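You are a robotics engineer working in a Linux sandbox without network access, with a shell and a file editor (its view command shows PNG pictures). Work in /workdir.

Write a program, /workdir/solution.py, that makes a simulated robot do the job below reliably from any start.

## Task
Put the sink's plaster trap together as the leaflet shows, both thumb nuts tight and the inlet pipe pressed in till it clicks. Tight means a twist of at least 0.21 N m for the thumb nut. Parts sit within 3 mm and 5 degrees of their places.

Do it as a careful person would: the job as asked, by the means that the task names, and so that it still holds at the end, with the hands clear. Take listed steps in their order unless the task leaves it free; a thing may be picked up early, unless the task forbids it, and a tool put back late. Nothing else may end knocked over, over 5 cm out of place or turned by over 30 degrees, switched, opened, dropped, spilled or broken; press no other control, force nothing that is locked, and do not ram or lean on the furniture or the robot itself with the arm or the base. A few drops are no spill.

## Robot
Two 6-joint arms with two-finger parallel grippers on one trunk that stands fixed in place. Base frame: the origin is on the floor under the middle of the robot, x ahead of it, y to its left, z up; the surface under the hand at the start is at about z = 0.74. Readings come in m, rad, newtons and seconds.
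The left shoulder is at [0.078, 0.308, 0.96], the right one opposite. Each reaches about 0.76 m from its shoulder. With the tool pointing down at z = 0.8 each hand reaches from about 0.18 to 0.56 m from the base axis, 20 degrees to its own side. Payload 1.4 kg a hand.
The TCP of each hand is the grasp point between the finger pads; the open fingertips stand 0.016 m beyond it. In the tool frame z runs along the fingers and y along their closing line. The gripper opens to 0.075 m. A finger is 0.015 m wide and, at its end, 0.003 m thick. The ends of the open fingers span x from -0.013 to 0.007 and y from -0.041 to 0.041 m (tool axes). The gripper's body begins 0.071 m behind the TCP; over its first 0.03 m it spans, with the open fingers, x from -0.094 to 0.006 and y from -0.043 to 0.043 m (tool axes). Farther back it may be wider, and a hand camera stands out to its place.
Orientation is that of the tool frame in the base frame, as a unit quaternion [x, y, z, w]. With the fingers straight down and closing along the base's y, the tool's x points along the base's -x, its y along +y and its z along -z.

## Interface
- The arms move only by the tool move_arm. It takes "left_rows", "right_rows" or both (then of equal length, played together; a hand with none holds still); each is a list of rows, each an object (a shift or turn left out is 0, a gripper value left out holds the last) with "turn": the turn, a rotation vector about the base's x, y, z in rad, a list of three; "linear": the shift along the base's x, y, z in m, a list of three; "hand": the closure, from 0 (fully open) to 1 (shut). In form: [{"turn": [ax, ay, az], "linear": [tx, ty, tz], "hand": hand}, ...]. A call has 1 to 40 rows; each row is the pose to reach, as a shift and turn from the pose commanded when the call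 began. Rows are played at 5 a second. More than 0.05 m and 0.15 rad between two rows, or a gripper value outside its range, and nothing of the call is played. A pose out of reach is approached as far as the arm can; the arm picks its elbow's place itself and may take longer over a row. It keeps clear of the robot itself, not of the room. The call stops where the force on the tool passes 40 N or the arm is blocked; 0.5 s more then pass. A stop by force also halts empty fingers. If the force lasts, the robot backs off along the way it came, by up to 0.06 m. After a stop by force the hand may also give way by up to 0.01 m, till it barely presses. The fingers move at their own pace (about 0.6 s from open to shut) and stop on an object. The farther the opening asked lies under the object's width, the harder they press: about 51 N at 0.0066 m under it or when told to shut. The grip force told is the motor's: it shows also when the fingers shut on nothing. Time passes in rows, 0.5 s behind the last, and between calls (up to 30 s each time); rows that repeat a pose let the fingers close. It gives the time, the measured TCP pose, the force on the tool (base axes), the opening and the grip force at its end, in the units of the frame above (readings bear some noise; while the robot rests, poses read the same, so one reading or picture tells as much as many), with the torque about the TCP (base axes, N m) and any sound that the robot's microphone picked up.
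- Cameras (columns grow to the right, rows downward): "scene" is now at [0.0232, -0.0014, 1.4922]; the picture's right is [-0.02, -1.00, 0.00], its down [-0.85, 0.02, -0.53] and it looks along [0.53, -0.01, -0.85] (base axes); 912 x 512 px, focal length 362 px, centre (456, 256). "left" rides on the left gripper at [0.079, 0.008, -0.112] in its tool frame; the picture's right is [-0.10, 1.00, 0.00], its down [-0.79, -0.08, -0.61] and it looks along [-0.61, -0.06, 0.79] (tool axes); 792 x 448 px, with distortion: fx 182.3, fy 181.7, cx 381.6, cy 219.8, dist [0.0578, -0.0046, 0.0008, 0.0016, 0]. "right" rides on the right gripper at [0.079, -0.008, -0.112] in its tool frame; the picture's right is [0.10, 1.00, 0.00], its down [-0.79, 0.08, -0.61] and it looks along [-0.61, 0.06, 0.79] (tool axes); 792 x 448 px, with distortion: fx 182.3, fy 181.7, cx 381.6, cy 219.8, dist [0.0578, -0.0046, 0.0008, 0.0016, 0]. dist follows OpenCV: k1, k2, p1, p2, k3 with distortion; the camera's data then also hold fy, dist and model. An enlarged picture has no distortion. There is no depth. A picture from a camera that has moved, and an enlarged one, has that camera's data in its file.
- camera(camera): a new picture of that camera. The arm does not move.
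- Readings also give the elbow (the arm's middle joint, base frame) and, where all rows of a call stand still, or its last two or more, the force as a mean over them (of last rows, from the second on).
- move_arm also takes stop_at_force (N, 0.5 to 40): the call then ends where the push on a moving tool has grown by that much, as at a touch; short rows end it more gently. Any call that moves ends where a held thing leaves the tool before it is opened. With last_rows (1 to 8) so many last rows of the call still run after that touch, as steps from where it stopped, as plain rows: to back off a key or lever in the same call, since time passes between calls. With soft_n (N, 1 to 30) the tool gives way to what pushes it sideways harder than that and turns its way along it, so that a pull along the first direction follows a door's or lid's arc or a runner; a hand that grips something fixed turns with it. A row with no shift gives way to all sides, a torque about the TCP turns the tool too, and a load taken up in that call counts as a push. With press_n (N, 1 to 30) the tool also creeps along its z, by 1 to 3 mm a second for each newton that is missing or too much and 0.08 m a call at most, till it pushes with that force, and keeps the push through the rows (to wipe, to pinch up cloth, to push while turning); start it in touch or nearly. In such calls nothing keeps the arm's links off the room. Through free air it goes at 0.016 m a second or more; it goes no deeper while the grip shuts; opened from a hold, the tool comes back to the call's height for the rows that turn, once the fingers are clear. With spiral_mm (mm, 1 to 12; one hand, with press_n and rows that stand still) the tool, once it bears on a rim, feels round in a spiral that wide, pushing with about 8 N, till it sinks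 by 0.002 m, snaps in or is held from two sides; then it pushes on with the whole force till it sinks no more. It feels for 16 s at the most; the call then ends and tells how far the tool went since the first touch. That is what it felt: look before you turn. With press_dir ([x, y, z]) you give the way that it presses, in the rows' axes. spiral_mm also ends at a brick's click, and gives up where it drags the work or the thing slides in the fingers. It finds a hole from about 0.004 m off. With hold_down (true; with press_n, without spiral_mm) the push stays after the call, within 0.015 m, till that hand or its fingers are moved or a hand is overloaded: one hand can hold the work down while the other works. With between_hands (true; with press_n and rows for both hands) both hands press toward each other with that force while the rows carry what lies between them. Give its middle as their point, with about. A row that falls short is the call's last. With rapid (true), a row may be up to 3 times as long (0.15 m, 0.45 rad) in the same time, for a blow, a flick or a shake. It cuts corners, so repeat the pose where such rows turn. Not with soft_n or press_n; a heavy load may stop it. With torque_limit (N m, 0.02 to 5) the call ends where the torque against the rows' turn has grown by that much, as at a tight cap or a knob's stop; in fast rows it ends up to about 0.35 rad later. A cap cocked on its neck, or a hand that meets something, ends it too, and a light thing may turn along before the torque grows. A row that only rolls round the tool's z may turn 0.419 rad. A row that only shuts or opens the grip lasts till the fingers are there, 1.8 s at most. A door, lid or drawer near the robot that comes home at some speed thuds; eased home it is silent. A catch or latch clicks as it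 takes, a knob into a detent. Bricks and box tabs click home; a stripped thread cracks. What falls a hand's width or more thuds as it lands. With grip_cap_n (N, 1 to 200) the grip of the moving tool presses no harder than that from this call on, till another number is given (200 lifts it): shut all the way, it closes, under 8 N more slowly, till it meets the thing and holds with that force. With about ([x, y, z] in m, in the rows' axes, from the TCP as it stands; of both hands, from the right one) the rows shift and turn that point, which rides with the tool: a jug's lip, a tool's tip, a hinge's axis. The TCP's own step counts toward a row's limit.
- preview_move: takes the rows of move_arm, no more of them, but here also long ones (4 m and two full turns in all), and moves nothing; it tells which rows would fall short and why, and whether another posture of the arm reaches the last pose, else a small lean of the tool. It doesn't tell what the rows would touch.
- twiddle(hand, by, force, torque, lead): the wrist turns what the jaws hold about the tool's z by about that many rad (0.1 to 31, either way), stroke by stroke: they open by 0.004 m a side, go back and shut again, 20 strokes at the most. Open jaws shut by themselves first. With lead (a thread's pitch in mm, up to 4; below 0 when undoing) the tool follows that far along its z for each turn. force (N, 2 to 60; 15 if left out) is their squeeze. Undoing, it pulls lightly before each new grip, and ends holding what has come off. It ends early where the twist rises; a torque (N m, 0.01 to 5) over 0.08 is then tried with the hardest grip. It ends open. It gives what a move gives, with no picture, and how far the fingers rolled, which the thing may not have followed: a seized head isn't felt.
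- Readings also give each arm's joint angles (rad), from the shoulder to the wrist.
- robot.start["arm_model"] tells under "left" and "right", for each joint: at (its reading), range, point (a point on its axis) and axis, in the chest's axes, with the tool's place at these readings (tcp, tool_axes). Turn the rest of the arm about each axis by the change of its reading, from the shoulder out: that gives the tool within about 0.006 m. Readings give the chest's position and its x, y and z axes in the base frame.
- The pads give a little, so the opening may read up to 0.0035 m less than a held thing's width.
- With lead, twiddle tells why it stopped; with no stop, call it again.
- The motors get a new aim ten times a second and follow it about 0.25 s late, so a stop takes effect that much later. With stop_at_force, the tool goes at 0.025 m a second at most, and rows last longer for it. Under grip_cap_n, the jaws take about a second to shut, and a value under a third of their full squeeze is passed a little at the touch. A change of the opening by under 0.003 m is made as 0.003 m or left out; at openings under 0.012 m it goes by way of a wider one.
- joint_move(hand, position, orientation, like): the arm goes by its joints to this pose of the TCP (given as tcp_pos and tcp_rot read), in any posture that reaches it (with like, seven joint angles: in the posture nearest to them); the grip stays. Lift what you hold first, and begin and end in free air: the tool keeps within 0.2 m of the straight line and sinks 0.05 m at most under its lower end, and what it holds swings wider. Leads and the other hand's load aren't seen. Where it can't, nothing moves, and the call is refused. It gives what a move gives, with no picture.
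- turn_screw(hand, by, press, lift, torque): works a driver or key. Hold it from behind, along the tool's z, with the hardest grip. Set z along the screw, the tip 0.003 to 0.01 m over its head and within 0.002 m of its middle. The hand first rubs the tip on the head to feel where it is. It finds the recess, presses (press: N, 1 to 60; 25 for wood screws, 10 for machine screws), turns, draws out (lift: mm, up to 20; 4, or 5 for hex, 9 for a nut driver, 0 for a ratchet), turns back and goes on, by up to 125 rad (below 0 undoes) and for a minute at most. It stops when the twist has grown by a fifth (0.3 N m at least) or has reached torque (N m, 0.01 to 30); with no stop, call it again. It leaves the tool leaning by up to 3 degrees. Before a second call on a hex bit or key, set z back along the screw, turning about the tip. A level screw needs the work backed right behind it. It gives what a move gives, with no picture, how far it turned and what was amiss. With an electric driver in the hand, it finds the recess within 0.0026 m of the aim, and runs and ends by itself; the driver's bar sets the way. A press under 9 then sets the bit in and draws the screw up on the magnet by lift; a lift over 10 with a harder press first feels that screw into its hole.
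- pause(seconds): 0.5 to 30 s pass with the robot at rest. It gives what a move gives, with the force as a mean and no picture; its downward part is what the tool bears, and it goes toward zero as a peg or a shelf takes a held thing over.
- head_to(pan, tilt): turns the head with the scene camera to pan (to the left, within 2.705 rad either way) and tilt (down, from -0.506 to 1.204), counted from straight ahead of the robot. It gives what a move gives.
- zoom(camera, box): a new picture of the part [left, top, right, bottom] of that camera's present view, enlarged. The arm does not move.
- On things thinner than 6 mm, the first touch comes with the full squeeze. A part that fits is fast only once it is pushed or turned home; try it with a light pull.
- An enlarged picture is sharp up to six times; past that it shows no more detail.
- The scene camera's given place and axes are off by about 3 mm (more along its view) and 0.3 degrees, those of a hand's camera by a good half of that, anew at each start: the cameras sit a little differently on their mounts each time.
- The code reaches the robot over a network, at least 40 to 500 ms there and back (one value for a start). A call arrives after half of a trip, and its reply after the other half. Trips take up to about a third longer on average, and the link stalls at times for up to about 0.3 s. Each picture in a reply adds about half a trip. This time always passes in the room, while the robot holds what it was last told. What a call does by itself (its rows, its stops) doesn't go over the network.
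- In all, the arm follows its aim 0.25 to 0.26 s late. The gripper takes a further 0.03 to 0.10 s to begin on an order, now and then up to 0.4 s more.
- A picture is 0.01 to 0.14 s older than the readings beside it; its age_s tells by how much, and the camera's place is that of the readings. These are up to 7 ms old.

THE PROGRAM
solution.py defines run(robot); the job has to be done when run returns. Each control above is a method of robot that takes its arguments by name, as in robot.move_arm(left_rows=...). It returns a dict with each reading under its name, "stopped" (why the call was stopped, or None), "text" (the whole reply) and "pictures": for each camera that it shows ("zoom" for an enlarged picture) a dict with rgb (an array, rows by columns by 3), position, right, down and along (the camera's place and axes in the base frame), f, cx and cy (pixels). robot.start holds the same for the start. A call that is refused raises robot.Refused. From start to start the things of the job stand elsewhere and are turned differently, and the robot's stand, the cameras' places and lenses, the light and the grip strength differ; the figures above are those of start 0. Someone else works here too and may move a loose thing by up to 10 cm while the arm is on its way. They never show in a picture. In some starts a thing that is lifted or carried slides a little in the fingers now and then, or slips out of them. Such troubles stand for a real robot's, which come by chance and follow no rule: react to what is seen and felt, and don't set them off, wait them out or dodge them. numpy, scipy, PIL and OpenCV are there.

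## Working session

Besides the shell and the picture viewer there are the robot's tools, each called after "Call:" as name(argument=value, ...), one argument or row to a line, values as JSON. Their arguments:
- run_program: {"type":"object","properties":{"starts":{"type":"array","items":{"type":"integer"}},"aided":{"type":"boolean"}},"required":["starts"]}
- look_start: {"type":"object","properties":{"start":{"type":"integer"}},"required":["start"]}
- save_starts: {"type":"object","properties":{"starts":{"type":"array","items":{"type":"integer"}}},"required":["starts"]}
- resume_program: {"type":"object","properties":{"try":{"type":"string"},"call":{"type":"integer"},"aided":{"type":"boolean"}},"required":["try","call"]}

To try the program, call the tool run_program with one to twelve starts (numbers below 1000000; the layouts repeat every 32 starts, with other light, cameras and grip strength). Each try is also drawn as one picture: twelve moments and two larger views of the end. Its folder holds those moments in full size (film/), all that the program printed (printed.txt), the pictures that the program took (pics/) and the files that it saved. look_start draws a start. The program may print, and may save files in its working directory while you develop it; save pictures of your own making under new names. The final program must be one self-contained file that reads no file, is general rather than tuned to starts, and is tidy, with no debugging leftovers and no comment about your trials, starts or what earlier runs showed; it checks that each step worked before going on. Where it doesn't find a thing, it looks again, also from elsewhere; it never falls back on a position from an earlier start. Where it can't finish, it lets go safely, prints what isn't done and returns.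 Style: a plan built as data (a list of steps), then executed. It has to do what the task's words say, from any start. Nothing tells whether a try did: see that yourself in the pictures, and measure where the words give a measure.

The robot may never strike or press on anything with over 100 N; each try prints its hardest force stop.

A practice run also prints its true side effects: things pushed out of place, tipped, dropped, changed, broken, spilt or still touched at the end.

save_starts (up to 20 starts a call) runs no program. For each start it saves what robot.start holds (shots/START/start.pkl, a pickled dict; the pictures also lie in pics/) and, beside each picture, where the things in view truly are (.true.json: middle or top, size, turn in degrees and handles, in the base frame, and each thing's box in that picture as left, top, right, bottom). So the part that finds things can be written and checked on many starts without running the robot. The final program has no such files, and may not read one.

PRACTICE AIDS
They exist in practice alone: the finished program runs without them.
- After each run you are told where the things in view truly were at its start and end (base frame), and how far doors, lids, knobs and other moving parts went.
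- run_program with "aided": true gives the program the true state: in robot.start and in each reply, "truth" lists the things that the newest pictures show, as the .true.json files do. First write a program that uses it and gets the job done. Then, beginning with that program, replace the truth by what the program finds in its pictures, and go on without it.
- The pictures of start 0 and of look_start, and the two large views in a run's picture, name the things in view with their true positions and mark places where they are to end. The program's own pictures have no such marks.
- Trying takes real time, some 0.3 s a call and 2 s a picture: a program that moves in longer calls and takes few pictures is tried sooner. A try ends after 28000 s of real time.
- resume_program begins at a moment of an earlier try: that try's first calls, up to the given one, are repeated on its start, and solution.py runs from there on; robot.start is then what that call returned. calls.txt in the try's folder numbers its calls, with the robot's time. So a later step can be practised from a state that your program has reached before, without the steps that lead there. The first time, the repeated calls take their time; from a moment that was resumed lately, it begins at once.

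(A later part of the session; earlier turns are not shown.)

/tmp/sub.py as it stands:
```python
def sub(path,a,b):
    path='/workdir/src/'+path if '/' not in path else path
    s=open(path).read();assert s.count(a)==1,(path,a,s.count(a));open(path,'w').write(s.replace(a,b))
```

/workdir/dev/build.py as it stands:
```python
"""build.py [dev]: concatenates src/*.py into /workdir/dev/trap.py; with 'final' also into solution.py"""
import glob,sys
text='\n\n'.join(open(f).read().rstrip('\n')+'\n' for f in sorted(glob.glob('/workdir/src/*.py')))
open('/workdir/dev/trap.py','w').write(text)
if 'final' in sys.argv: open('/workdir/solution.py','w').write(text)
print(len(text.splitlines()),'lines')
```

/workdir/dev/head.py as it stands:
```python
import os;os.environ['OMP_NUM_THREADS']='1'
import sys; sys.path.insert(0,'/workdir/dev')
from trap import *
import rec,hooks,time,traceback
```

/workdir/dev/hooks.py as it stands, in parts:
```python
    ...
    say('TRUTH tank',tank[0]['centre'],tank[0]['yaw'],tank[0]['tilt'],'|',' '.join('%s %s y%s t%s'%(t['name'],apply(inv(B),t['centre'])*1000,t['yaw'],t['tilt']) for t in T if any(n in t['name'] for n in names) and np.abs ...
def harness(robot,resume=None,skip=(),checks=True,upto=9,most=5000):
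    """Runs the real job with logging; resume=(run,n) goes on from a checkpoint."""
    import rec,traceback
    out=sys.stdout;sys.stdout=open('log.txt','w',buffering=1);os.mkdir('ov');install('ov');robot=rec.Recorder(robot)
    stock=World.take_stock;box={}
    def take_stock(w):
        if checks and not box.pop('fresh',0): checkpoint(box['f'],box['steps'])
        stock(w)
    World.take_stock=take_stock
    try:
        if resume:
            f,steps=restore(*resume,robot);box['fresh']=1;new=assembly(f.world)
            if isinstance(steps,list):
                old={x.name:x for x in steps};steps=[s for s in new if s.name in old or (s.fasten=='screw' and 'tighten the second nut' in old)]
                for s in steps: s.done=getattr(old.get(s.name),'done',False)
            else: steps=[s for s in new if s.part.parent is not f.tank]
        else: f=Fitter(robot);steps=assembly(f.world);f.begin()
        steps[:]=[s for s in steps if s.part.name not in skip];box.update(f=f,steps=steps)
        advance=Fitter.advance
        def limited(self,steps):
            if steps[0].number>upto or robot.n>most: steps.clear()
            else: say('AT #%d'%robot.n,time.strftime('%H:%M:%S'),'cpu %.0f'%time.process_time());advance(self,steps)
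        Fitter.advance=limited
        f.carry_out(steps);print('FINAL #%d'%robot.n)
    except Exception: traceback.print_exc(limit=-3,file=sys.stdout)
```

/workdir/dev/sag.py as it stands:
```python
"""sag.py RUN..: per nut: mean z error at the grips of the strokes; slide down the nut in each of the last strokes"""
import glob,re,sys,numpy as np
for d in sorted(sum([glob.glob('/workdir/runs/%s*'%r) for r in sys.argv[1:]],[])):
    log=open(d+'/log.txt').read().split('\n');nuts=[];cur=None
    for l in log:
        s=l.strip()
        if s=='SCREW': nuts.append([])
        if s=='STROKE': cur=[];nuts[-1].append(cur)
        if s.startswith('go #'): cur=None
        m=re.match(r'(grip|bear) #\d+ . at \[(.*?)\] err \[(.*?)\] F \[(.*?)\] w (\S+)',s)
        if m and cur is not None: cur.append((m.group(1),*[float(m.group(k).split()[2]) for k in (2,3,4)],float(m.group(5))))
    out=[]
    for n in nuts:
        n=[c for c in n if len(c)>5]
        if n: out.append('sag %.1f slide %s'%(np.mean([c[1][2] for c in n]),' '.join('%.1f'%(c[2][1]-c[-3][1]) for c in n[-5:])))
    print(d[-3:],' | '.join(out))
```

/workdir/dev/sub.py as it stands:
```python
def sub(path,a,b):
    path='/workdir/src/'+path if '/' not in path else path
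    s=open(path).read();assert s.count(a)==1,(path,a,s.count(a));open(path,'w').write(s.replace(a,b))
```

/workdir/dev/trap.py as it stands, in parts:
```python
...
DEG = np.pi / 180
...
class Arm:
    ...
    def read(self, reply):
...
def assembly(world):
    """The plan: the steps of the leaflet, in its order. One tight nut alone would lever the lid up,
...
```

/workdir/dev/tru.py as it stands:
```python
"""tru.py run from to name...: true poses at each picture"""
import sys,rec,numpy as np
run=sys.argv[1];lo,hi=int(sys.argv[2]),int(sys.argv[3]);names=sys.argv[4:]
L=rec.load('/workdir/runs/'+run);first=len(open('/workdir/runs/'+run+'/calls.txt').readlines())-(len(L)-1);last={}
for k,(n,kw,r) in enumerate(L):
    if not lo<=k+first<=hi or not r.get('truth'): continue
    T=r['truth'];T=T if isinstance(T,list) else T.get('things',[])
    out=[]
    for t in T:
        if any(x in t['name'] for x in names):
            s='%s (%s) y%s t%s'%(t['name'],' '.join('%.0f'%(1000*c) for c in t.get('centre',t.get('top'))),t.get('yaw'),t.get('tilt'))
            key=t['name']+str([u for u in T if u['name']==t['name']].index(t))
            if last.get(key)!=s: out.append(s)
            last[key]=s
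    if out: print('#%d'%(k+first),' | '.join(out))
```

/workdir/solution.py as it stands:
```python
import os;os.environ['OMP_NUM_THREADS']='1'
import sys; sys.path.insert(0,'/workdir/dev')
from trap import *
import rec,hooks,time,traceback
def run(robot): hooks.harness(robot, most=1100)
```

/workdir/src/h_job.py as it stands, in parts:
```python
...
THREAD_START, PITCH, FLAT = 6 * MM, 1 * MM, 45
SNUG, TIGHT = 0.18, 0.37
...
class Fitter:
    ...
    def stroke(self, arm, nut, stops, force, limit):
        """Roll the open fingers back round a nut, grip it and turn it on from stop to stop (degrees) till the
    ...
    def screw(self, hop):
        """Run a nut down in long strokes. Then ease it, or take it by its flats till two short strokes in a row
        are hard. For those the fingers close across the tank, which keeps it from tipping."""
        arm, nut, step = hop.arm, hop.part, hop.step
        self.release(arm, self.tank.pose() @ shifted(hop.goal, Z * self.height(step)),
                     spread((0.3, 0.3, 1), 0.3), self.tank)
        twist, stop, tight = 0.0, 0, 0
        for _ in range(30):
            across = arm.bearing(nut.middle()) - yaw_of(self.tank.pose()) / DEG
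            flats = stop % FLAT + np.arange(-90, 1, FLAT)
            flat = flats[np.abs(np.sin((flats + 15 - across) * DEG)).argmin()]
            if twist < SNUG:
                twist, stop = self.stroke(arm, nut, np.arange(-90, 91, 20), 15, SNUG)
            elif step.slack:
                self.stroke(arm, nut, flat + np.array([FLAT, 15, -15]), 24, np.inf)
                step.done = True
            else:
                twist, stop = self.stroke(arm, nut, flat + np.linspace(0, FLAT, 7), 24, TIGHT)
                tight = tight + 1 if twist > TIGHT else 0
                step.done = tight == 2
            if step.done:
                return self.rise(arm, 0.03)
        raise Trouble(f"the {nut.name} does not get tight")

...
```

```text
truly, parts that move: brown mailer right front ear turns from 90 (shut) to 0 (open) degrees: -0 at the start, -0 to -0 on the way, -0 at the end; brown mailer right inner wall turns from 90 (shut) to 0 (open) degrees: 0 at the start, 0 to 0 on the way, 0 at the end; brown mailer right wall top turns from 90 (shut) to 0 (open) degrees: 0 at the start, 0 to 0 on the way, 0 at the end; brown mailer right outer wall turns from 90 (shut) to 0 (open) degrees: -0 at the start, -0 to -0 on the way, -0 at the end; brown mailer right back ear turns from 90 (shut) to 0 (open) degrees: 0 at the start, 0 to 0 on the way, 0 at the end; brown mailer front wall turns from 90 (shut) to 0 (open) degrees: 0 at the start, 0 to 0 on the way, 0 at the end; brown mailer right lid wing turns from 90 (shut) to 0 (open) degrees: 0 at the start, 0 to 0 on the way, 0 at the end

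start 339: the program ran to its end; ended at 1260 s after 687 calls; force stops 0; side effects: none; picture: runs/050_start339/film.png
truly, at the start (base frame, m): trap tank middle [0.528, -0.048, 0.792], turned -94.0 degrees; tall blue weir middle [0.45, 0.15, 0.784], turned -90.0 degrees; middle yellow weir middle [0.45, 0.11, 0.779], turned -90.0 degrees; low green weir middle [0.45, 0.19, 0.774], turned -90.0 degrees; strainer basket middle [0.516, -0.235, 0.778], turned 57.0 degrees; trap lid middle [0.332, -0.024, 0.753], turned -87.0 degrees; thumb nut middle [0.335, -0.182, 0.748], turned -91.0 degrees; thumb nut middle [0.27, -0.18, 0.748], turned 62.0 degrees; inlet pipe middle [0.59, -0.209, 0.759], turned -99.0 degrees; yellow pot middle [0.35, 0.352, 0.754], turned -78.0 degrees; brown mailer right inner wall middle [0.361, 0.434, 0.741], turned to 0.0 degrees (shut 90.0, open 0.0); brown mailer right front ear middle [0.288, 0.499, 0.741], turned to -0.0 degrees (shut 90.0, open 0.0); brown mailer right wall top middle [0.361, 0.462, 0.741], turned to 0.0 degrees (shut 90.0, open 0.0); brown mailer right outer wall middle [0.361, 0.491, 0.741], turned to -0.0 degrees (shut 90.0, open 0.0); plaster tablet middle [0.435, 0.348, 0.75], turned -4.0 degrees; brown mailer right back ear middle [0.434, 0.499, 0.741], turned to 0.0 degrees (shut 90.0, open 0.0)
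truly, at the end (base frame, m): trap tank middle [0.332, -0.046, 0.792], turned -96.0 degrees; tall blue weir middle [0.337, -0.004, 0.782], turned -96.0 degrees; middle yellow weir middle [0.333, -0.045, 0.777], turned -96.0 degrees; low green weir middle [0.329, -0.086, 0.772], turned -96.0 degrees; strainer basket middle [0.34, 0.029, 0.782], turned 113.0 degrees; trap lid middle [0.334, -0.031, 0.837], turned -96.0 degrees; thumb nut middle [0.27, -0.025, 0.837], turned 79.0 degrees; thumb nut middle [0.398, -0.039, 0.837], turned -125.0 degrees; inlet pipe middle [0.341, 0.03, 0.858], turned -140.0 degrees; brown mailer right front ear middle [0.288, 0.499, 0.741], turned to -0.0 degrees (shut 90.0, open 0.0); brown mailer right wall top middle [0.361, 0.462, 0.741], turned to 0.0 degrees (shut 90.0, open 0.0); brown mailer right inner wall middle [0.361, 0.434, 0.741], turned to 0.0 degrees (shut 90.0, open 0.0); brown mailer right outer wall middle [0.361, 0.491, 0.741], turned to -0.0 degrees (shut 90.0, open 0.0); yellow pot middle [0.35, 0.352, 0.754], turned -78.0 degrees; brown mailer front wall middle [0.287, 0.62, 0.741], turned to 0.0 degrees (shut 90.0, open 0.0); brown mailer middle [0.361, 0.62, 0.741], turned -90.0 degrees
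truly, parts that move: brown mailer right inner wall turns from 90 (shut) to 0 (open) degrees: 0 at the start, 0 to 0 on the way, 0 at the end; brown mailer right front ear turns from 90 (shut) to 0 (open) degrees: -0 at the start, -0 to -0 on the way, -0 at the end; brown mailer right wall top turns from 90 (shut) to 0 (open) degrees: 0 at the start, 0 to 0 on the way, 0 at the end; brown mailer right outer wall turns from 90 (shut) to 0 (open) degrees: -0 at the start, -0 to -0 on the way, -0 at the end; brown mailer right back ear turns from 90 (shut) to 0 (open) degrees: 0 at the start, 0 to 0 on the way, 0 at the end; brown mailer front wall turns from 90 (shut) to 0 (open) degrees: 0 at the start, 0 to 0 on the way, 0 at the end; brown mailer right lid wing turns from 90 (shut) to 0 (open) degrees: 0 at the start, 0 to 0 on the way, 0 at the end

start 340: the program ran to its end; ended at 1247 s after 705 calls; force stops 0; side effects: none; picture: runs/050_start340/film.png
truly, at the start (base frame, m): trap tank middle [0.578, 0.085, 0.792], turned -90.0 degrees; tall blue weir middle [0.5, 0.3, 0.784], turned -90.0 degrees; middle yellow weir middle [0.5, 0.26, 0.779], turned -90.0 degrees; low green weir middle [0.5, 0.34, 0.774], turned -90.0 degrees; strainer basket middle [0.606, -0.085, 0.778], turned -146.0 degrees; trap lid middle [0.356, 0.12, 0.753], turned -94.0 degrees; thumb nut middle [0.327, -0.031, 0.748], turned 165.0 degrees; thumb nut middle [0.423, -0.031, 0.748], turned 38.0 degrees; inlet pipe middle [0.509, -0.101, 0.759], turned -28.0 degrees; yellow pot middle [0.4, 0.502, 0.754], turned -78.0 degrees; plaster tablet middle [0.485, 0.498, 0.75], turned -4.0 degrees
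truly, at the end (base frame, m): trap tank middle [0.397, 0.131, 0.792], turned -122.0 degrees; tall blue weir middle [0.418, 0.166, 0.782], turned -122.0 degrees; middle yellow weir middle [0.396, 0.132, 0.777], turned -122.0 degrees; low green weir middle [0.374, 0.097, 0.772], turned -122.0 degrees; strainer basket middle [0.437, 0.195, 0.782], turned -110.0 degrees; trap lid middle [0.403, 0.143, 0.837], turned -122.0 degrees; thumb nut middle [0.35, 0.177, 0.837], turned -82.0 degrees; thumb nut middle [0.458, 0.108, 0.837], turned -150.0 degrees; inlet pipe middle [0.436, 0.195, 0.858], turned -91.0 degrees; yellow pot middle [0.4, 0.502, 0.754], turned -78.0 degrees; brown mailer right front ear middle [0.338, 0.649, 0.741], turned to -0.0 degrees (shut 90.0, open 0.0); brown mailer right inner wall middle [0.411, 0.584, 0.741], turned to 0.0 degrees (shut 90.0, open 0.0); brown mailer right wall top middle [0.411, 0.612, 0.741], turned to 0.0 degrees (shut 90.0, open 0.0); brown mailer right outer wall middle [0.411, 0.641, 0.741], turned to -0.0 degrees (shut 90.0, open 0.0); plaster tablet middle [0.485, 0.498, 0.75], turned -4.0 degrees; brown mailer front wall middle [0.337, 0.77, 0.741], turned to 0.0 degrees (shut 90.0, open 0.0)
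truly, parts that move: brown mailer right front ear turns from 90 (shut) to 0 (open) degrees: -0 at the start, -0 to -0 on the way, -0 at the end; brown mailer right inner wall turns from 90 (shut) to 0 (open) degrees: 0 at the start, 0 to 0 on the way, 0 at the end; brown mailer right wall top turns from 90 (shut) to 0 (open) degrees: 0 at the start, 0 to 0 on the way, 0 at the end; brown mailer right outer wall turns from 90 (shut) to 0 (open) degrees: -0 at the start, -0 to -0 on the way, -0 at the end; brown mailer front wall turns from 90 (shut) to 0 (open) degrees: 0 at the start, 0 to 0 on the way, 0 at the end; brown mailer right back ear turns from 90 (shut) to 0 (open) degrees: 0 at the start, 0 to 0 on the way, 0 at the end; brown mailer right lid wing turns from 90 (shut) to 0 (open) degrees: 0 at the start, 0 to 0 on the way, 0 at the end

start 341: the program ran to its end; ended at 1325 s after 710 calls; force stops 0; side effects: none; picture: runs/050_start341/film.png
truly, at the start (base frame, m): trap tank middle [0.564, -0.041, 0.792], turned -91.0 degrees; tall blue weir middle [0.5, 0.15, 0.784], turned -90.0 degrees; middle yellow weir middle [0.5, 0.11, 0.779], turned -90.0 degrees; low green weir middle [0.5, 0.19, 0.774], turned -90.0 degrees; strainer basket middle [0.412, -0.293, 0.778], turned -97.0 degrees; trap lid middle [0.372, -0.032, 0.753], turned -86.0 degrees; thumb nut middle [0.38, -0.206, 0.748], turned -38.0 degrees; thumb nut middle [0.629, -0.224, 0.748], turned 127.0 degrees; inlet pipe middle [0.508, -0.268, 0.759], turned -154.0 degrees; yellow pot middle [0.4, 0.352, 0.754], turned -78.0 degrees; brown mailer right front ear middle [0.338, 0.499, 0.741], turned to -0.0 degrees (shut 90.0, open 0.0); brown mailer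 right inner wall middle [0.411, 0.434, 0.741], turned to 0.0 degrees (shut 90.0, open 0.0); brown mailer right wall top middle [0.411, 0.462, 0.741], turned to 0.0 degrees (shut 90.0, open 0.0); brown mailer right outer wall middle [0.411, 0.491, 0.741], turned to -0.0 degrees (shut 90.0, open 0.0); plaster tablet middle [0.485, 0.348, 0.75], turned -4.0 degrees; brown mailer right back ear middle [0.484, 0.499, 0.741], turned to 0.0 degrees (shut 90.0, open 0.0)
truly, at the end (base frame, m): trap tank middle [0.391, -0.079, 0.792], turned -112.0 degrees; tall blue weir middle [0.407, -0.042, 0.782], turned -112.0 degrees; middle yellow weir middle [0.391, -0.079, 0.777], turned -112.0 degrees; low green weir middle [0.375, -0.117, 0.772], turned -112.0 degrees; strainer basket middle [0.42, -0.009, 0.782], turned -45.0 degrees; trap lid middle [0.396, -0.067, 0.837], turned -112.0 degrees; thumb nut middle [0.337, -0.042, 0.837], turned 136.0 degrees; thumb nut middle [0.455, -0.091, 0.837], turned 141.0 degrees; inlet pipe middle [0.419, -0.01, 0.858], turned -173.0 degrees; brown mailer right front ear middle [0.338, 0.499, 0.741], turned to -0.0 degrees (shut 90.0, open 0.0); brown mailer front wall middle [0.336, 0.62, 0.741], turned to 0.0 degrees (shut 90.0, open 0.0); yellow pot middle [0.4, 0.352, 0.754], turned -78.0 degrees; brown mailer right wall top middle [0.411, 0.462, 0.741], turned to 0.0 degrees (shut 90.0, open 0.0); brown mailer right inner wall middle [0.411, 0.434, 0.741], turned to 0.0 degrees (shut 90.0, open 0.0); brown mailer right outer wall middle [0.411, 0.491, 0.741], turned to -0.0 degrees (shut 90.0, open 0.0); brown mailer middle [0.411, 0.62, 0.741], turned -90.0 degrees
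truly, parts that move: brown mailer right front ear turns from 90 (shut) to 0 (open) degrees: -0 at the start, -0 to -0 on the way, -0 at the end; brown mailer right inner wall turns from 90 (shut) to 0 (open) degrees: 0 at the start, 0 to 0 on the way, 0 at the end; brown mailer right wall top turns from 90 (shut) to 0 (open) degrees: 0 at the start, 0 to 0 on the way, 0 at the end; brown mailer right outer wall turns from 90 (shut) to 0 (open) degrees: -0 at the start, -0 to -0 on the way, -0 at the end; brown mailer right back ear turns from 90 (shut) to 0 (open) degrees: 0 at the start, 0 to 0 on the way, 0 at the end; brown mailer front wall turns from 90 (shut) to 0 (open) degrees: 0 at the start, 0 to 0 on the way, 0 at the end; brown mailer right lid wing turns from 90 (shut) to 0 (open) degrees: 0 at the start, 0 to 0 on the way, 0 at the end

start 342: the program ran to its end; ended at 1343 s after 705 calls; force stops 0; side effects: none; picture: runs/050_start342/film.png
truly, at the start (base frame, m): trap tank middle [0.622, -0.11, 0.792], turned -83.0 degrees; tall blue weir middle [0.55, 0.1, 0.784], turned -90.0 degrees; middle yellow weir middle [0.55, 0.06, 0.779], turned -90.0 degrees; low green weir middle [0.55, 0.14, 0.774], turned -90.0 degrees; strainer basket middle [0.555, -0.277, 0.778], turned 112.0 degrees; trap lid middle [0.438, -0.095, 0.753], turned -90.0 degrees; thumb nut middle [0.344, -0.24, 0.748], turned -68.0 degrees; thumb nut middle [0.675, -0.279, 0.748], turned 69.0 degrees; inlet pipe middle [0.42, -0.289, 0.759], turned 116.0 degrees; brown mailer right front ear middle [0.388, 0.449, 0.741], turned to -0.0 degrees (shut 90.0, open 0.0); yellow pot middle [0.45, 0.302, 0.754], turned -78.0 degrees; brown mailer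 right inner wall middle [0.461, 0.384, 0.741], turned to 0.0 degrees (shut 90.0, open 0.0); brown mailer right wall top middle [0.461, 0.412, 0.741], turned to 0.0 degrees (shut 90.0, open 0.0); brown mailer right outer wall middle [0.461, 0.441, 0.741], turned to -0.0 degrees (shut 90.0, open 0.0); brown mailer front wall middle [0.387, 0.57, 0.741], turned to 0.0 degrees (shut 90.0, open 0.0); brown mailer middle [0.461, 0.57, 0.741], turned -90.0 degrees
truly, at the end (base frame, m): trap tank middle [0.441, -0.249, 0.792], turned -99.0 degrees; tall blue weir middle [0.449, -0.208, 0.782], turned -100.0 degrees; middle yellow weir middle [0.442, -0.248, 0.777], turned -100.0 degrees; low green weir middle [0.435, -0.289, 0.772], turned -99.0 degrees; strainer basket middle [0.453, -0.174, 0.782], turned 177.0 degrees; trap lid middle [0.442, -0.236, 0.837], turned -100.0 degrees; thumb nut middle [0.38, -0.225, 0.837], turned 52.0 degrees; thumb nut middle [0.507, -0.246, 0.837], turned -32.0 degrees; inlet pipe middle [0.453, -0.175, 0.858], turned -129.0 degrees; brown mailer right front ear middle [0.388, 0.449, 0.741], turned to -0.0 degrees (shut 90.0, open 0.0); brown mailer front wall middle [0.387, 0.57, 0.741], turned to 0.0 degrees (shut 90.0, open 0.0); brown mailer right outer wall middle [0.461, 0.441, 0.741], turned to -0.0 degrees (shut 90.0, open 0.0); brown mailer right wall top middle [0.461, 0.412, 0.741], turned to 0.0 degrees (shut 90.0, open 0.0); brown mailer right inner wall middle [0.461, 0.384, 0.741], turned to 0.0 degrees (shut 90.0, open 0.0); yellow pot middle [0.45, 0.302, 0.754], turned -78.0 degrees; brown mailer middle [0.461, 0.57, 0.741], turned -90.0 degrees
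truly, parts that move: brown mailer right front ear turns from 90 (shut) to 0 (open) degrees: -0 at the start, -0 to -0 on the way, -0 at the end; brown mailer right inner wall turns from 90 (shut) to 0 (open) degrees: 0 at the start, 0 to 0 on the way, 0 at the end; brown mailer right wall top turns from 90 (shut) to 0 (open) degrees: 0 at the start, 0 to 0 on the way, 0 at the end; brown mailer right outer wall turns from 90 (shut) to 0 (open) degrees: -0 at the start, -0 to -0 on the way, -0 at the end; brown mailer front wall turns from 90 (shut) to 0 (open) degrees: 0 at the start, 0 to 0 on the way, 0 at the end; brown mailer right back ear turns from 90 (shut) to 0 (open) degrees: 0 at the start, 0 to 0 on the way, 0 at the end; brown mailer right lid wing turns from 90 (shut) to 0 (open) degrees: 0 at the start, 0 to 0 on the way, 0 at the end

start 343: the program ran to its end; ended at 1252 s after 701 calls; force stops 0; side effects: none; picture: runs/050_start343/film.png
truly, at the start (base frame, m): trap tank middle [0.523, 0.008, 0.792], turned -94.0 degrees; tall blue weir middle [0.45, 0.2, 0.784], turned -90.0 degrees; middle yellow weir middle [0.45, 0.16, 0.779], turned -90.0 degrees; low green weir middle [0.45, 0.24, 0.774], turned -90.0 degrees; strainer basket middle [0.32, -0.235, 0.778], turned -41.0 degrees; trap lid middle [0.337, -0.07, 0.753], turned 86.0 degrees; thumb nut middle [0.479, -0.205, 0.748], turned 149.0 degrees; thumb nut middle [0.6, -0.155, 0.748], turned -46.0 degrees; inlet pipe middle [0.398, -0.25, 0.759], turned -107.0 degrees; yellow pot middle [0.35, 0.402, 0.754], turned -78.0 degrees; plaster tablet middle [0.435, 0.398, 0.75], turned -4.0 degrees
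truly, at the end (base frame, m): trap tank middle [0.347, -0.05, 0.792], turned -111.0 degrees; tall blue weir middle [0.363, -0.012, 0.782], turned -111.0 degrees; middle yellow weir middle [0.348, -0.05, 0.777], turned -111.0 degrees; low green weir middle [0.333, -0.087, 0.772], turned -111.0 degrees; strainer basket middle [0.374, 0.021, 0.782], turned 4.0 degrees; trap lid middle [0.351, -0.037, 0.837], turned -111.0 degrees; thumb nut middle [0.292, -0.015, 0.837], turned -122.0 degrees; thumb nut middle [0.412, -0.06, 0.837], turned 125.0 degrees; inlet pipe middle [0.373, 0.021, 0.858], turned -65.0 degrees; brown mailer right front ear middle [0.288, 0.549, 0.741], turned to -0.0 degrees (shut 90.0, open 0.0); yellow pot middle [0.35, 0.402, 0.754], turned -78.0 degrees; brown mailer right inner wall middle [0.361, 0.484, 0.741], turned to 0.0 degrees (shut 90.0, open 0.0); brown mailer right wall top middle [0.361, 0.512, 0.741], turned to 0.0 degrees (shut 90.0, open 0.0); brown mailer right outer wall middle [0.361, 0.541, 0.741], turned to -0.0 degrees (shut 90.0, open 0.0); brown mailer front wall middle [0.287, 0.67, 0.741], turned to 0.0 degrees (shut 90.0, open 0.0); plaster tablet middle [0.435, 0.398, 0.75], turned -4.0 degrees
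truly, parts that move: brown mailer right front ear turns from 90 (shut) to 0 (open) degrees: -0 at the start, -0 to -0 on the way, -0 at the end; brown mailer right inner wall turns from 90 (shut) to 0 (open) degrees: 0 at the start, 0 to 0 on the way, 0 at the end; brown mailer right wall top turns from 90 (shut) to 0 (open) degrees: 0 at the start, 0 to 0 on the way, 0 at the end; brown mailer right outer wall turns from 90 (shut) to 0 (open) degrees: -0 at the start, -0 to -0 on the way, -0 at the end; brown mailer front wall turns from 90 (shut) to 0 (open) degrees: 0 at the start, 0 to 0 on the way, 0 at the end; brown mailer right back ear turns from 90 (shut) to 0 (open) degrees: 0 at the start, 0 to 0 on the way, 0 at the end
```

```bash
cd /workdir/dev; cat ov.sh; bash ov.sh 050; python3 turns.py 050; python3 tilt.py 050 | sed 's/ tw [0-9. -]*//g; s/ creep [0-9-]*//g'; python3 sag.py 050 | sed 's/slide//g' | cut -c1-130
```

```text
#!/bin/bash
# ov.sh run: troubles per start
for d in /workdir/runs/$1*; do echo -n "${d##*/}: hops $(grep -c '^HOP' $d/log.txt) done $(grep -c ^Done $d/log.txt) "; awk '{if(match($0,/#[0-9]+/)) n=substr($0,RSTART,RLENGTH)} /^Trying again/{sub(/Trying again: (the )?/,""); if($0!=p) printf "| %s %s ",n,$0; p=$0} /^HOP/{p=""} /Error|Refused/{print} /^FINAL/&&/False/{print}' $d/log.txt; echo; done
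050_start320: hops 14 done 9 | #638 tank gives way. 
050_start327: hops 16 done 9 
050_start334: hops 13 done 9 
050_start335: hops 13 done 9 
050_start336: hops 15 done 9 | #418 second nut is not where it was. 
050_start337: hops 12 done 9 
050_start338: hops 12 done 9 
050_start339: hops 12 done 9 
050_start340: hops 13 done 9 | #153 basket does not go in. 
050_start341: hops 14 done 9 
050_start342: hops 14 done 9 
050_start343: hops 14 done 9 
050_320 f 17:.05 36:.11 56:.21 28:-.00 998:.02 creep 0 | s 998:.30 5:.33 12:.45 18:.36 24:.44 creep 7 | f 36:.18 43:.18 50:.23 57:.29 63:.36 creep 0 | f 72:.46 76:.58 78:.59 creep 0
050_327 f 942:.02 961:.11 980:.19 951:.05 921:-.01 creep ? | s 949:.10 969:.15 986:.42 991:.48 995:.55 creep 0 | f 941:.10 960:.16 979:.32 984:.39 988:.49 creep 0
050_334 f 956:.08 974:.14 989:.19 959:.01 928:-.02 creep 0 | s 956:.07 974:.17 992:.51 996:.59 999:.65 creep 0 | f 950:.09 970:.23 975:.30 982:.39 987:.45 creep 0
050_335 f 953:.02 972:.10 992:.21 963:-.01 933:-.03 creep 0 | s 994:.12 13:.27 18:.31 24:.46 29:.57 creep 0 | f 971:.06 984:.10 1:.37 5:.43 9:.43 creep 0
050_336 f 933:.07 953:.10 973:.21 944:-.06 915:-.03 creep ? | s 29:.34 36:.37 43:.33 51:.40 56:.45 creep 8 | f 954:.14 972:.31 978:.36 984:.48 988:.55 creep 0
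050_337 f 943:.07 963:.13 982:.24 955:.00 925:-.03 creep 0 | s 942:.11 961:.15 979:.29 985:.46 991:.52 creep 0 | f 964:.06 983:.23 988:.31 995:.46 999:.49 creep 0
050_338 f 937:.04 957:.08 976:.18 948:-.01 918:-.00 creep 0 | s 113:.27 120:.28 128:.31 135:.45 141:.38 creep 2 | f 955:.11 973:.25 979:.32 986:.41 991:.49 creep 0
050_339 f 928:.05 948:.03 967:.18 939:.01 909:.01 creep 0 | s 1:.24 7:.31 14:.36 20:.39 25:.57 creep 0 | f 942:.03 960:.15 978:.31 983:.38 988:.45 creep 0
050_340 f 937:.04 957:.08 975:.24 948:.01 918:-.04 creep 0 | s 963:.10 981:.33 987:.33 993:.52 998:.53 creep 0 | f 952:.11 971:.24 976:.27 983:.38 988:.54 creep 0
050_341 f 944:.08 964:.15 983:.20 957:-.01 927:-.03 creep 0 | s 940:.12 959:.15 979:.21 984:.46 988:.51 creep 0 | f 943:.10 961:.17 979:.30 984:.39 989:.50 creep 0
050_342 f 933:.07 953:.08 972:.19 944:-.04 914:-.07 creep 0 | s 998:.32 6:.29 12:.38 18:.30 25:.42 creep 4 | f 948:.15 966:.25 971:.35 978:.38 982:.45 creep 0
050_343 f 925:.09 944:.10 964:.23 936:-.02 906:-.02 creep 0 | s 993:.24 999:.32 6:.36 13:.44 20:.37 creep 4 | f 946:.11 965:.26 971:.36 977:.42 981:.49 creep 0
050_320 r#178 tilt 0 turn -4 shift 11| r#398 tilt 0 turn -1 shift 7| l#615 tilt 13 turn 0 shift 5| r#650 tilt 0 turn -10 shift 10
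050_327 l#214 tilt 0 turn -7 shift 19| l#461 tilt 0 turn 0 shift 3| l#672 tilt 0 turn 0 shift 2
050_334 r#186 tilt 0 turn 0 shift 3| r#400 tilt 0 turn -3 shift 7| r#613 tilt 0 turn -1 shift 2
050_335 r#190 tilt 1 turn -4 shift 8| l#424 tilt 0 turn 2 shift 5| l#637 tilt 0 turn -1 shift 2
050_336 r#184 tilt 1 turn 2 shift 9| l#439 tilt 1 turn -2 shift 5| l#657 tilt 0 turn -1 shift 1
050_337 r#189 tilt 0 turn 1 shift 3| r#403 tilt 0 turn 3 shift 11| r#616 tilt 0 turn -1 shift 1
050_338 r#183 tilt 0 turn -1 shift 3| r#396 tilt 0 turn 1 shift 13| r#618 tilt 0 turn 0 shift 1
050_339 r#189 tilt 0 turn 2 shift 7| r#403 tilt 0 turn -4 shift 8| r#618 tilt 0 turn 0 shift 1
050_340 l#208 tilt 1 turn -2 shift 10| l#422 tilt 0 turn -1 shift 7| l#635 tilt 0 turn 0 shift 0
050_341 r#182 tilt 0 turn 7 shift 16| r#412 tilt 0 turn 1 shift 2| r#625 tilt 0 turn -1 shift 1
050_342 r#181 tilt 1 turn 2 shift 8| r#434 tilt 1 turn -4 shift 12| r#652 tilt 0 turn -1 shift 0
050_343 r#176 tilt 1 turn 3 shift 9| r#398 tilt 0 turn -6 shift 5| r#614 tilt 1 turn 0 shift 2
320 sag -0.5  0.6 0.8 0.8 -0.3 -0.2 | sag -1.9  1.8 1.8 0.6 0.5 1.8 | sag 1.1  -0.1 0.6 | sag -1.2  0.3 -0.5 -0.3
327 sag -2.3  -0.6 -0.9 -0.5 0.2 0.0 | sag -3.0  0.2 0.6 0.7 -0.1 0.2 | sag -3.3  0.3 0.1 0.2
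334 sag -0.0  1.0 1.1 1.1 0.9 0.5 | sag -2.3  1.2 1.6 0.7 0.2 0.4 | sag -1.0  0.9 0.3 0.5
335 sag 1.4  1.1 1.5 1.4 -0.8 0.8 | sag -3.1  -0.3 -0.1 -0.2 -0.7 0.3 | sag -3.3  0.5 0.1 -0.2
336 sag -1.3  0.4 0.7 0.2 0.4 1.6 | sag -2.2  0.5 1.1 0.6 0.9 0.5 | sag -0.6  0.6 0.3 0.0
337 sag -1.2  1.5 1.4 1.4 0.2 0.0 | sag -3.0  1.3 0.9 0.0 0.1 0.3 | sag -2.3  0.3 0.4 0.4
338 sag -1.5  1.5 1.1 1.3 0.6 -0.1 | sag -4.3  0.9 1.1 0.4 1.3 1.3 | sag -4.5  0.5 0.4 0.4
339 sag -0.4  1.7 1.7 1.4 0.0 1.2 | sag -2.1  1.3 2.0 0.3 1.4 0.5 | sag -1.3  1.1 0.1 0.4
340 sag -1.0  -0.2 -0.1 0.0 0.4 1.1 | sag -2.8  -0.7 -0.5 -0.1 -0.1 0.9 | sag -0.8  0.7 0.3 0.1
341 sag -3.4  1.3 1.3 1.2 0.4 0.9 | sag -1.7  0.8 0.4 0.2 0.7 0.4 | sag -0.9  0.9 0.4 0.5
342 sag -1.6  0.9 1.3 1.2 1.1 0.4 | sag -4.4  2.0 1.5 0.6 0.1 1.9 | sag -1.7  0.6 0.4 0.2
343 sag -3.1  1.3 1.6 1.6 1.4 0.4 | sag -3.0  1.0 1.6 0.2 2.4 0.9 | sag -1.9  0.1 0.6 0.3
```

```bash
cd /workdir/dev; python3 lg.py 050_start320 606 660 | grep -v "\. #" | cut -c1-150; python3 tru.py 050_start320 628 640 tank | cut -c1-140
```

```text
== 050_start320
anchor #606 r at [201.2 -462.5 1043.4] err [-0.7 2.1 3.1] behind [-0.4 0.1 0.6 -0.3 -0.4 0.2] lead [-0.1 0.2 -0.2 -0.3 0. -0.1]
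Done: run the second nut down and tighten it.
off first nut 1.4 False
HOP left first nut take(405.2 1.9 849.5 y58.0 t0.3) spare 72 -> seat (406.2 3.6 828.6 y-17.0 t0.3) spare 30
anchor #610 l at [406.3 1.7 896. ] err [1.1 -0.1 1.4] behind [0.3 0.9 -0.4 -0.2 0.3 0.5] lead [0.1 0.1 0. 0. -0. 0.2]
-64:0.10 -45:0.22 -38:0.13 -31:0.18 -24:0.18 -18:0.23 -11:0.29 -4:0.36 TROUBLE stroke the tank gives way
Trying again: the tank gives way.
anchor #641 l at [201.2 468.3 1038.5] err [-1.4 0.6 1.1] behind [-0.2 -0.5 0.5 -0.3 -0.3 0.2] lead [0.1 0.1 0. -0. -0. 0.3]
off first nut 1.3 False
HOP right first nut take(404.9 4.5 848.9 y-61.8 t0.2) spare 74 -> seat (405.8 2.7 828.1 y58.2 t0.2) spare 28
anchor #645 r at [404.1 7.1 895.4] err [-0.8 2.6 1.5] behind [-0. 0.9 -0.4 -0.6 0.3 0.3] lead [-0.2 0.2 -0.1 -0.3 0. -0.1]
-70:0.46 
#628 trap tank (425 -69 792) y-152.0 t0
#629 trap tank (426 -71 792) y-151.0 t0
#630 trap tank (425 -70 792) y-151.0 t0
#631 trap tank (425 -70 792) y-151.0 t1
#632 trap tank (425 -70 793) y-151.0 t1
#633 trap tank (425 -70 793) y-152.0 t1
#634 trap tank (425 -69 793) y-152.0 t2
#635 trap tank (424 -68 794) y-152.0 t3
#636 trap tank (422 -64 798) y-152.0 t8
#637 trap tank (419 -59 802) y-152.0 t13
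#638 trap tank (421 -63 792) y-152.0 t0
```

```bash
cd /workdir/dev; python3 - <<'EOF'
from sub import sub
sub('h_job.py','''            flats = stop % FLAT + np.arange(-90, 1, FLAT)
            flat = flats[np.abs(np.sin((flats + 15 - across) * DEG)).argmin()]
''','''            flats = (stop + 15) % FLAT + np.arange(-105, 31, FLAT)
            flat = flats[np.abs(np.sin((flats + 15 - across) * DEG)).argmin()]
''')
sub('h_job.py','''                self.stroke(arm, nut, flat + np.array([FLAT, 15, -15]), 24, np.inf)
''','''                self.stroke(arm, nut, np.clip(flat + 15, -70, 70) + np.array([30, 0, -30]), 24, np.inf)
''')
sub('h_job.py','flat + np.linspace(0, FLAT, 7), 24, TIGHT)','flat + np.linspace(0, 30, 5), 24, TIGHT)')
s=open('hooks.py').read()
s=s.replace("upto=9,most=5000):","upto=9,most=5000,names=()):").replace("        steps[:]=[s for s in steps if s.part.name not in skip]","        if names: steps=[s for s in assembly(f.world) if any(n in s.name for n in names)]\n        steps[:]=[s for s in steps if s.part.name not in skip]")
open('hooks.py','w').write(s)
EOF
python3 build.py; python3 -c "
import numpy as np
for stop in (-50,-70,10,30,90,7.5): print((stop + 15) % 45 + np.arange(-105, 31, 45))"; grep -n "^Done\|CHECKPOINT" ../runs/050_start338/log.txt | tail -7 | tr '\n' ' '
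```

```text
2284 lines
[-95 -50  -5  40]
[-70 -25  20  65]
[-80 -35  10  55]
[-105  -60  -15   30]
[-90 -45   0  45]
[-82.5 -37.5   7.5  52.5]
1212:CHECKPOINT 609 1219:Done: run the second nut down and tighten it. 1289:CHECKPOINT 648 1294:Done: tighten the first nut. 1317:CHECKPOINT 663 1358:CHECKPOINT 686 1362:Done: press the inlet pipe in. 
```

```bash
cd /workdir/dev; (cat head.py; echo "def run(robot): hooks.harness(robot, most=1100, resume=('050_start338',648), names=('run the second',))") > ../solution.py
```

```text
(no output)
```

Call:
resume_program(
  try="050_start338",
  call=648,
  aided=true,
)

```text
start 338: the program ran to its end; ended at 1440 s after 58 calls; force stops 0; side effects: none; picture: runs/051_start338/film.png
truly, at the start (base frame, m): trap tank middle [0.589, -0.051, 0.792], turned -89.0 degrees; tall blue weir middle [0.5, 0.15, 0.784], turned -90.0 degrees; middle yellow weir middle [0.5, 0.11, 0.779], turned -90.0 degrees; low green weir middle [0.5, 0.19, 0.774], turned -90.0 degrees; strainer basket middle [0.557, -0.255, 0.778], turned -86.0 degrees; trap lid middle [0.382, -0.032, 0.753], turned -89.0 degrees; thumb nut middle [0.368, -0.268, 0.748], turned -144.0 degrees; thumb nut middle [0.439, -0.289, 0.748], turned -3.0 degrees; inlet pipe middle [0.419, -0.183, 0.759], turned 34.0 degrees; brown mailer right front ear middle [0.338, 0.499, 0.741], turned to -0.0 degrees (shut 90.0, open 0.0); yellow pot middle [0.4, 0.352, 0.754], turned -78.0 degrees; brown mailer right inner wall middle [0.411, 0.434, 0.741], turned to 0.0 degrees (shut 90.0, open 0.0); brown mailer right wall top middle [0.411, 0.462, 0.741], turned to 0.0 degrees (shut 90.0, open 0.0); brown mailer right outer wall middle [0.411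, 0.491, 0.741], turned to -0.0 degrees (shut 90.0, open 0.0); plaster tablet middle [0.485, 0.348, 0.75], turned -4.0 degrees; brown mailer right back ear middle [0.484, 0.499, 0.741], turned to 0.0 degrees (shut 90.0, open 0.0)
truly, at the end (base frame, m): trap tank middle [0.44, -0.081, 0.792], turned -167.0 degrees; tall blue weir middle [0.481, -0.072, 0.782], turned -167.0 degrees; middle yellow weir middle [0.441, -0.081, 0.777], turned -167.0 degrees; low green weir middle [0.401, -0.09, 0.772], turned -166.0 degrees; strainer basket middle [0.513, -0.064, 0.782], turned -103.0 degrees; trap lid middle [0.453, -0.077, 0.837], turned -167.0 degrees; thumb nut middle [0.439, -0.015, 0.837], turned -109.0 degrees; thumb nut middle [0.468, -0.14, 0.837], turned -93.0 degrees; inlet pipe middle [0.438, -0.207, 0.76], turned -45.0 degrees; brown mailer right front ear middle [0.338, 0.499, 0.741], turned to -0.0 degrees (shut 90.0, open 0.0); brown mailer front wall middle [0.337, 0.62, 0.741], turned to 0.0 degrees (shut 90.0, open 0.0); yellow pot middle [0.4, 0.352, 0.754], turned -78.0 degrees; brown mailer right wall top middle [0.411, 0.462, 0.741], turned to 0.0 degrees (shut 90.0, open 0.0); brown mailer right inner wall middle [0.411, 0.434, 0.741], turned to 0.0 degrees (shut 90.0, open 0.0); brown mailer right outer wall middle [0.411, 0.491, 0.741], turned to -0.0 degrees (shut 90.0, open 0.0); brown mailer middle [0.411, 0.62, 0.741], turned -90.0 degrees
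truly, parts that move: brown mailer right front ear turns from 90 (shut) to 0 (open) degrees: -0 at the start, -0 to -0 on the way, -0 at the end; brown mailer right inner wall turns from 90 (shut) to 0 (open) degrees: 0 at the start, 0 to 0 on the way, 0 at the end; brown mailer right wall top turns from 90 (shut) to 0 (open) degrees: 0 at the start, 0 to 0 on the way, 0 at the end; brown mailer right outer wall turns from 90 (shut) to 0 (open) degrees: -0 at the start, -0 to -0 on the way, -0 at the end; brown mailer right back ear turns from 90 (shut) to 0 (open) degrees: 0 at the start, 0 to 0 on the way, 0 at the end; brown mailer front wall turns from 90 (shut) to 0 (open) degrees: 0 at the start, 0 to 0 on the way, 0 at the end; brown mailer right lid wing turns from 90 (shut) to 0 (open) degrees: 0 at the start, 0 to 0 on the way, 0 at the end
```

```bash
cd /workdir/dev; grep -v "\. #" ../runs/051_start338/log.txt | sed -n 3,200p | grep -v "grip #\|anchor\|go #\|slide #" | cut -c1-100; python3 tru.py 051_start338 660 706 tank | awk '{printf "%s %s %s %s %s; ", $1,$4,$5,$7,$8}'
```

```text
known tank(394.6 -24.8 739.9 y-105.3 t0.2) lid(394.1 -25.1 824.4 y-105.4 t0.2) blue weir(402.0 2.2 7
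INSPECT
off second nut 0.0 False
AT #650 11:14:32 cpu 3
HOP right tank take(331.1 -6.9 826.9 y164.5 t10.3) q[  59.   29.  105.   41.   99. -106.] spare 46 -
  TAKE
    shake #657 r at [331.   -8.3 823.3] err [ 0.1 -1.5 -3.6] F [ 0.3  0.6 -0.2] w 51.2
    shake #658 r at [330.2  -7.6 824.6] err [-0.7 -0.8 -2.3] F [-1.2 -0.7 -0.7] w 51.2
  DRAG
    RELEASE
WITHDRAW
CHECKPOINT 665
STOCK
known tank(435.0 -83.8 740.0 y-147.8 t0.0) lid(434.5 -83.9 824.4 y-147.8 t0.3) blue weir(458.6 -68.9
INSPECT
off second nut 0.0 False
AT #668 11:15:56 cpu 5
HOP right second nut take(469.7 -140.1 847.6 y107.3 t0.0) q[ 28.  41.  78.  60.  90. -80.] spare 80 
  TAKE
  SCREW
    RELEASE
    STROKE
      bear #676 r at [ 469.2 -138.5  845.8] err [-0.7  1.6 -5.1] F [-0.7 -0.5 -1.1] w 36.7
      bear #680 r at [ 468.4 -138.2  847.8] err [-2.5  1.7 -8.3] F [ 1.1 -0.8 10. ] w 26.4
      bear #681 r at [ 468.2 -139.2  847.3] err [-1.8  1.  -8.7] F [-2.6 -0.8 12.9] w 26.4
      > -70:0.55
      bear #682 r at [ 468.1 -139.3  849.4] err [-0.1 -0.1  2.1] F [-5.5 -2.8  2.7] w 26.4
    STROKE
      bear #684 r at [ 470.  -142.   852.7] err [ 1.3 -2.3 -0.4] F [-8.4 -4.6 -0.7] w 44.4
      bear #688 r at [ 468.7 -139.8  845.2] err [ 0.5 -0.4 -5.3] F [ 1.7  2.2 24. ] w 26.6
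      bear #689 r at [ 468.9 -140.9  844.4] err [ 1.  -1.6 -6.1] F [-3.8 -1.3 21.6] w 26.8
      > -21:0.47
      bear #690 r at [ 468.9 -139.9  848.5] err [-0.1  1.   4.2] F [0.8 0.6 2.3] w 26.7
    STROKE
      bear #692 r at [ 467.  -141.5  845. ] err [-1.  -2.2 -5.1] F [-5.2 -2.   0. ] w 43.7
      bear #696 r at [ 468.4 -141.3  845.7] err [  0.   -0.9 -10.7] F [ 3.6  3.  20.7] w 26.7
      bear #697 r at [ 468.6 -140.9  844.5] err [  0.5  -0.6 -11.8] F [-4.3 -1.7 19.4] w 26.6
      > -13:0.32
      bear #698 r at [ 469.  -141.1  843.8] err [  0.9  -1.1 -12.6] F [-3.4 -0.4 17.8] w 25.6
      > -4:-0.04
      bear #699 r at [ 468.8 -141.3  843. ] err [  0.8  -1.6 -13.4] F [-4.4  0.4 19.9] w 25.0
      > 0:0.34
      bear #700 r at [ 467.3 -143.2  843. ] err [ -0.6  -3.8 -13.3] F [-0.2 -0.9 20.3] w 25.1
      > 5:0.70
      bear #701 r at [ 466.8 -141.4  846.6] err [-0.5  1.9  3.6] F [3.9 2.4 5.3] w 25.1
WITHDRAW
CHECKPOINT 704
STOCK
known tank(454.3 -77.4 740.1 y-166.9 t0.1) lid(453.9 -77.2 824.4 y-166.9 t0.3) blue weir(481.6 -71.0
Done: run the second nut down and tighten it.
FINAL #706
#660 (392 -37 y-105.0 t0; #661 (423 -91 y-148.0 t0; #674 (423 -91 y-147.0 t0; #679 (423 -91 y-148.0 t0; #681 (437 -79 y-164.0 t0; #687 (438 -80 y-164.0 t0; #700 (440 -81 y-167.0 t0; 
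```

```bash
cd /workdir/dev; python3 build.py; (cat head.py; echo "def run(robot): hooks.harness(robot, most=1200)") > ../solution.py
```

```text
2284 lines
```

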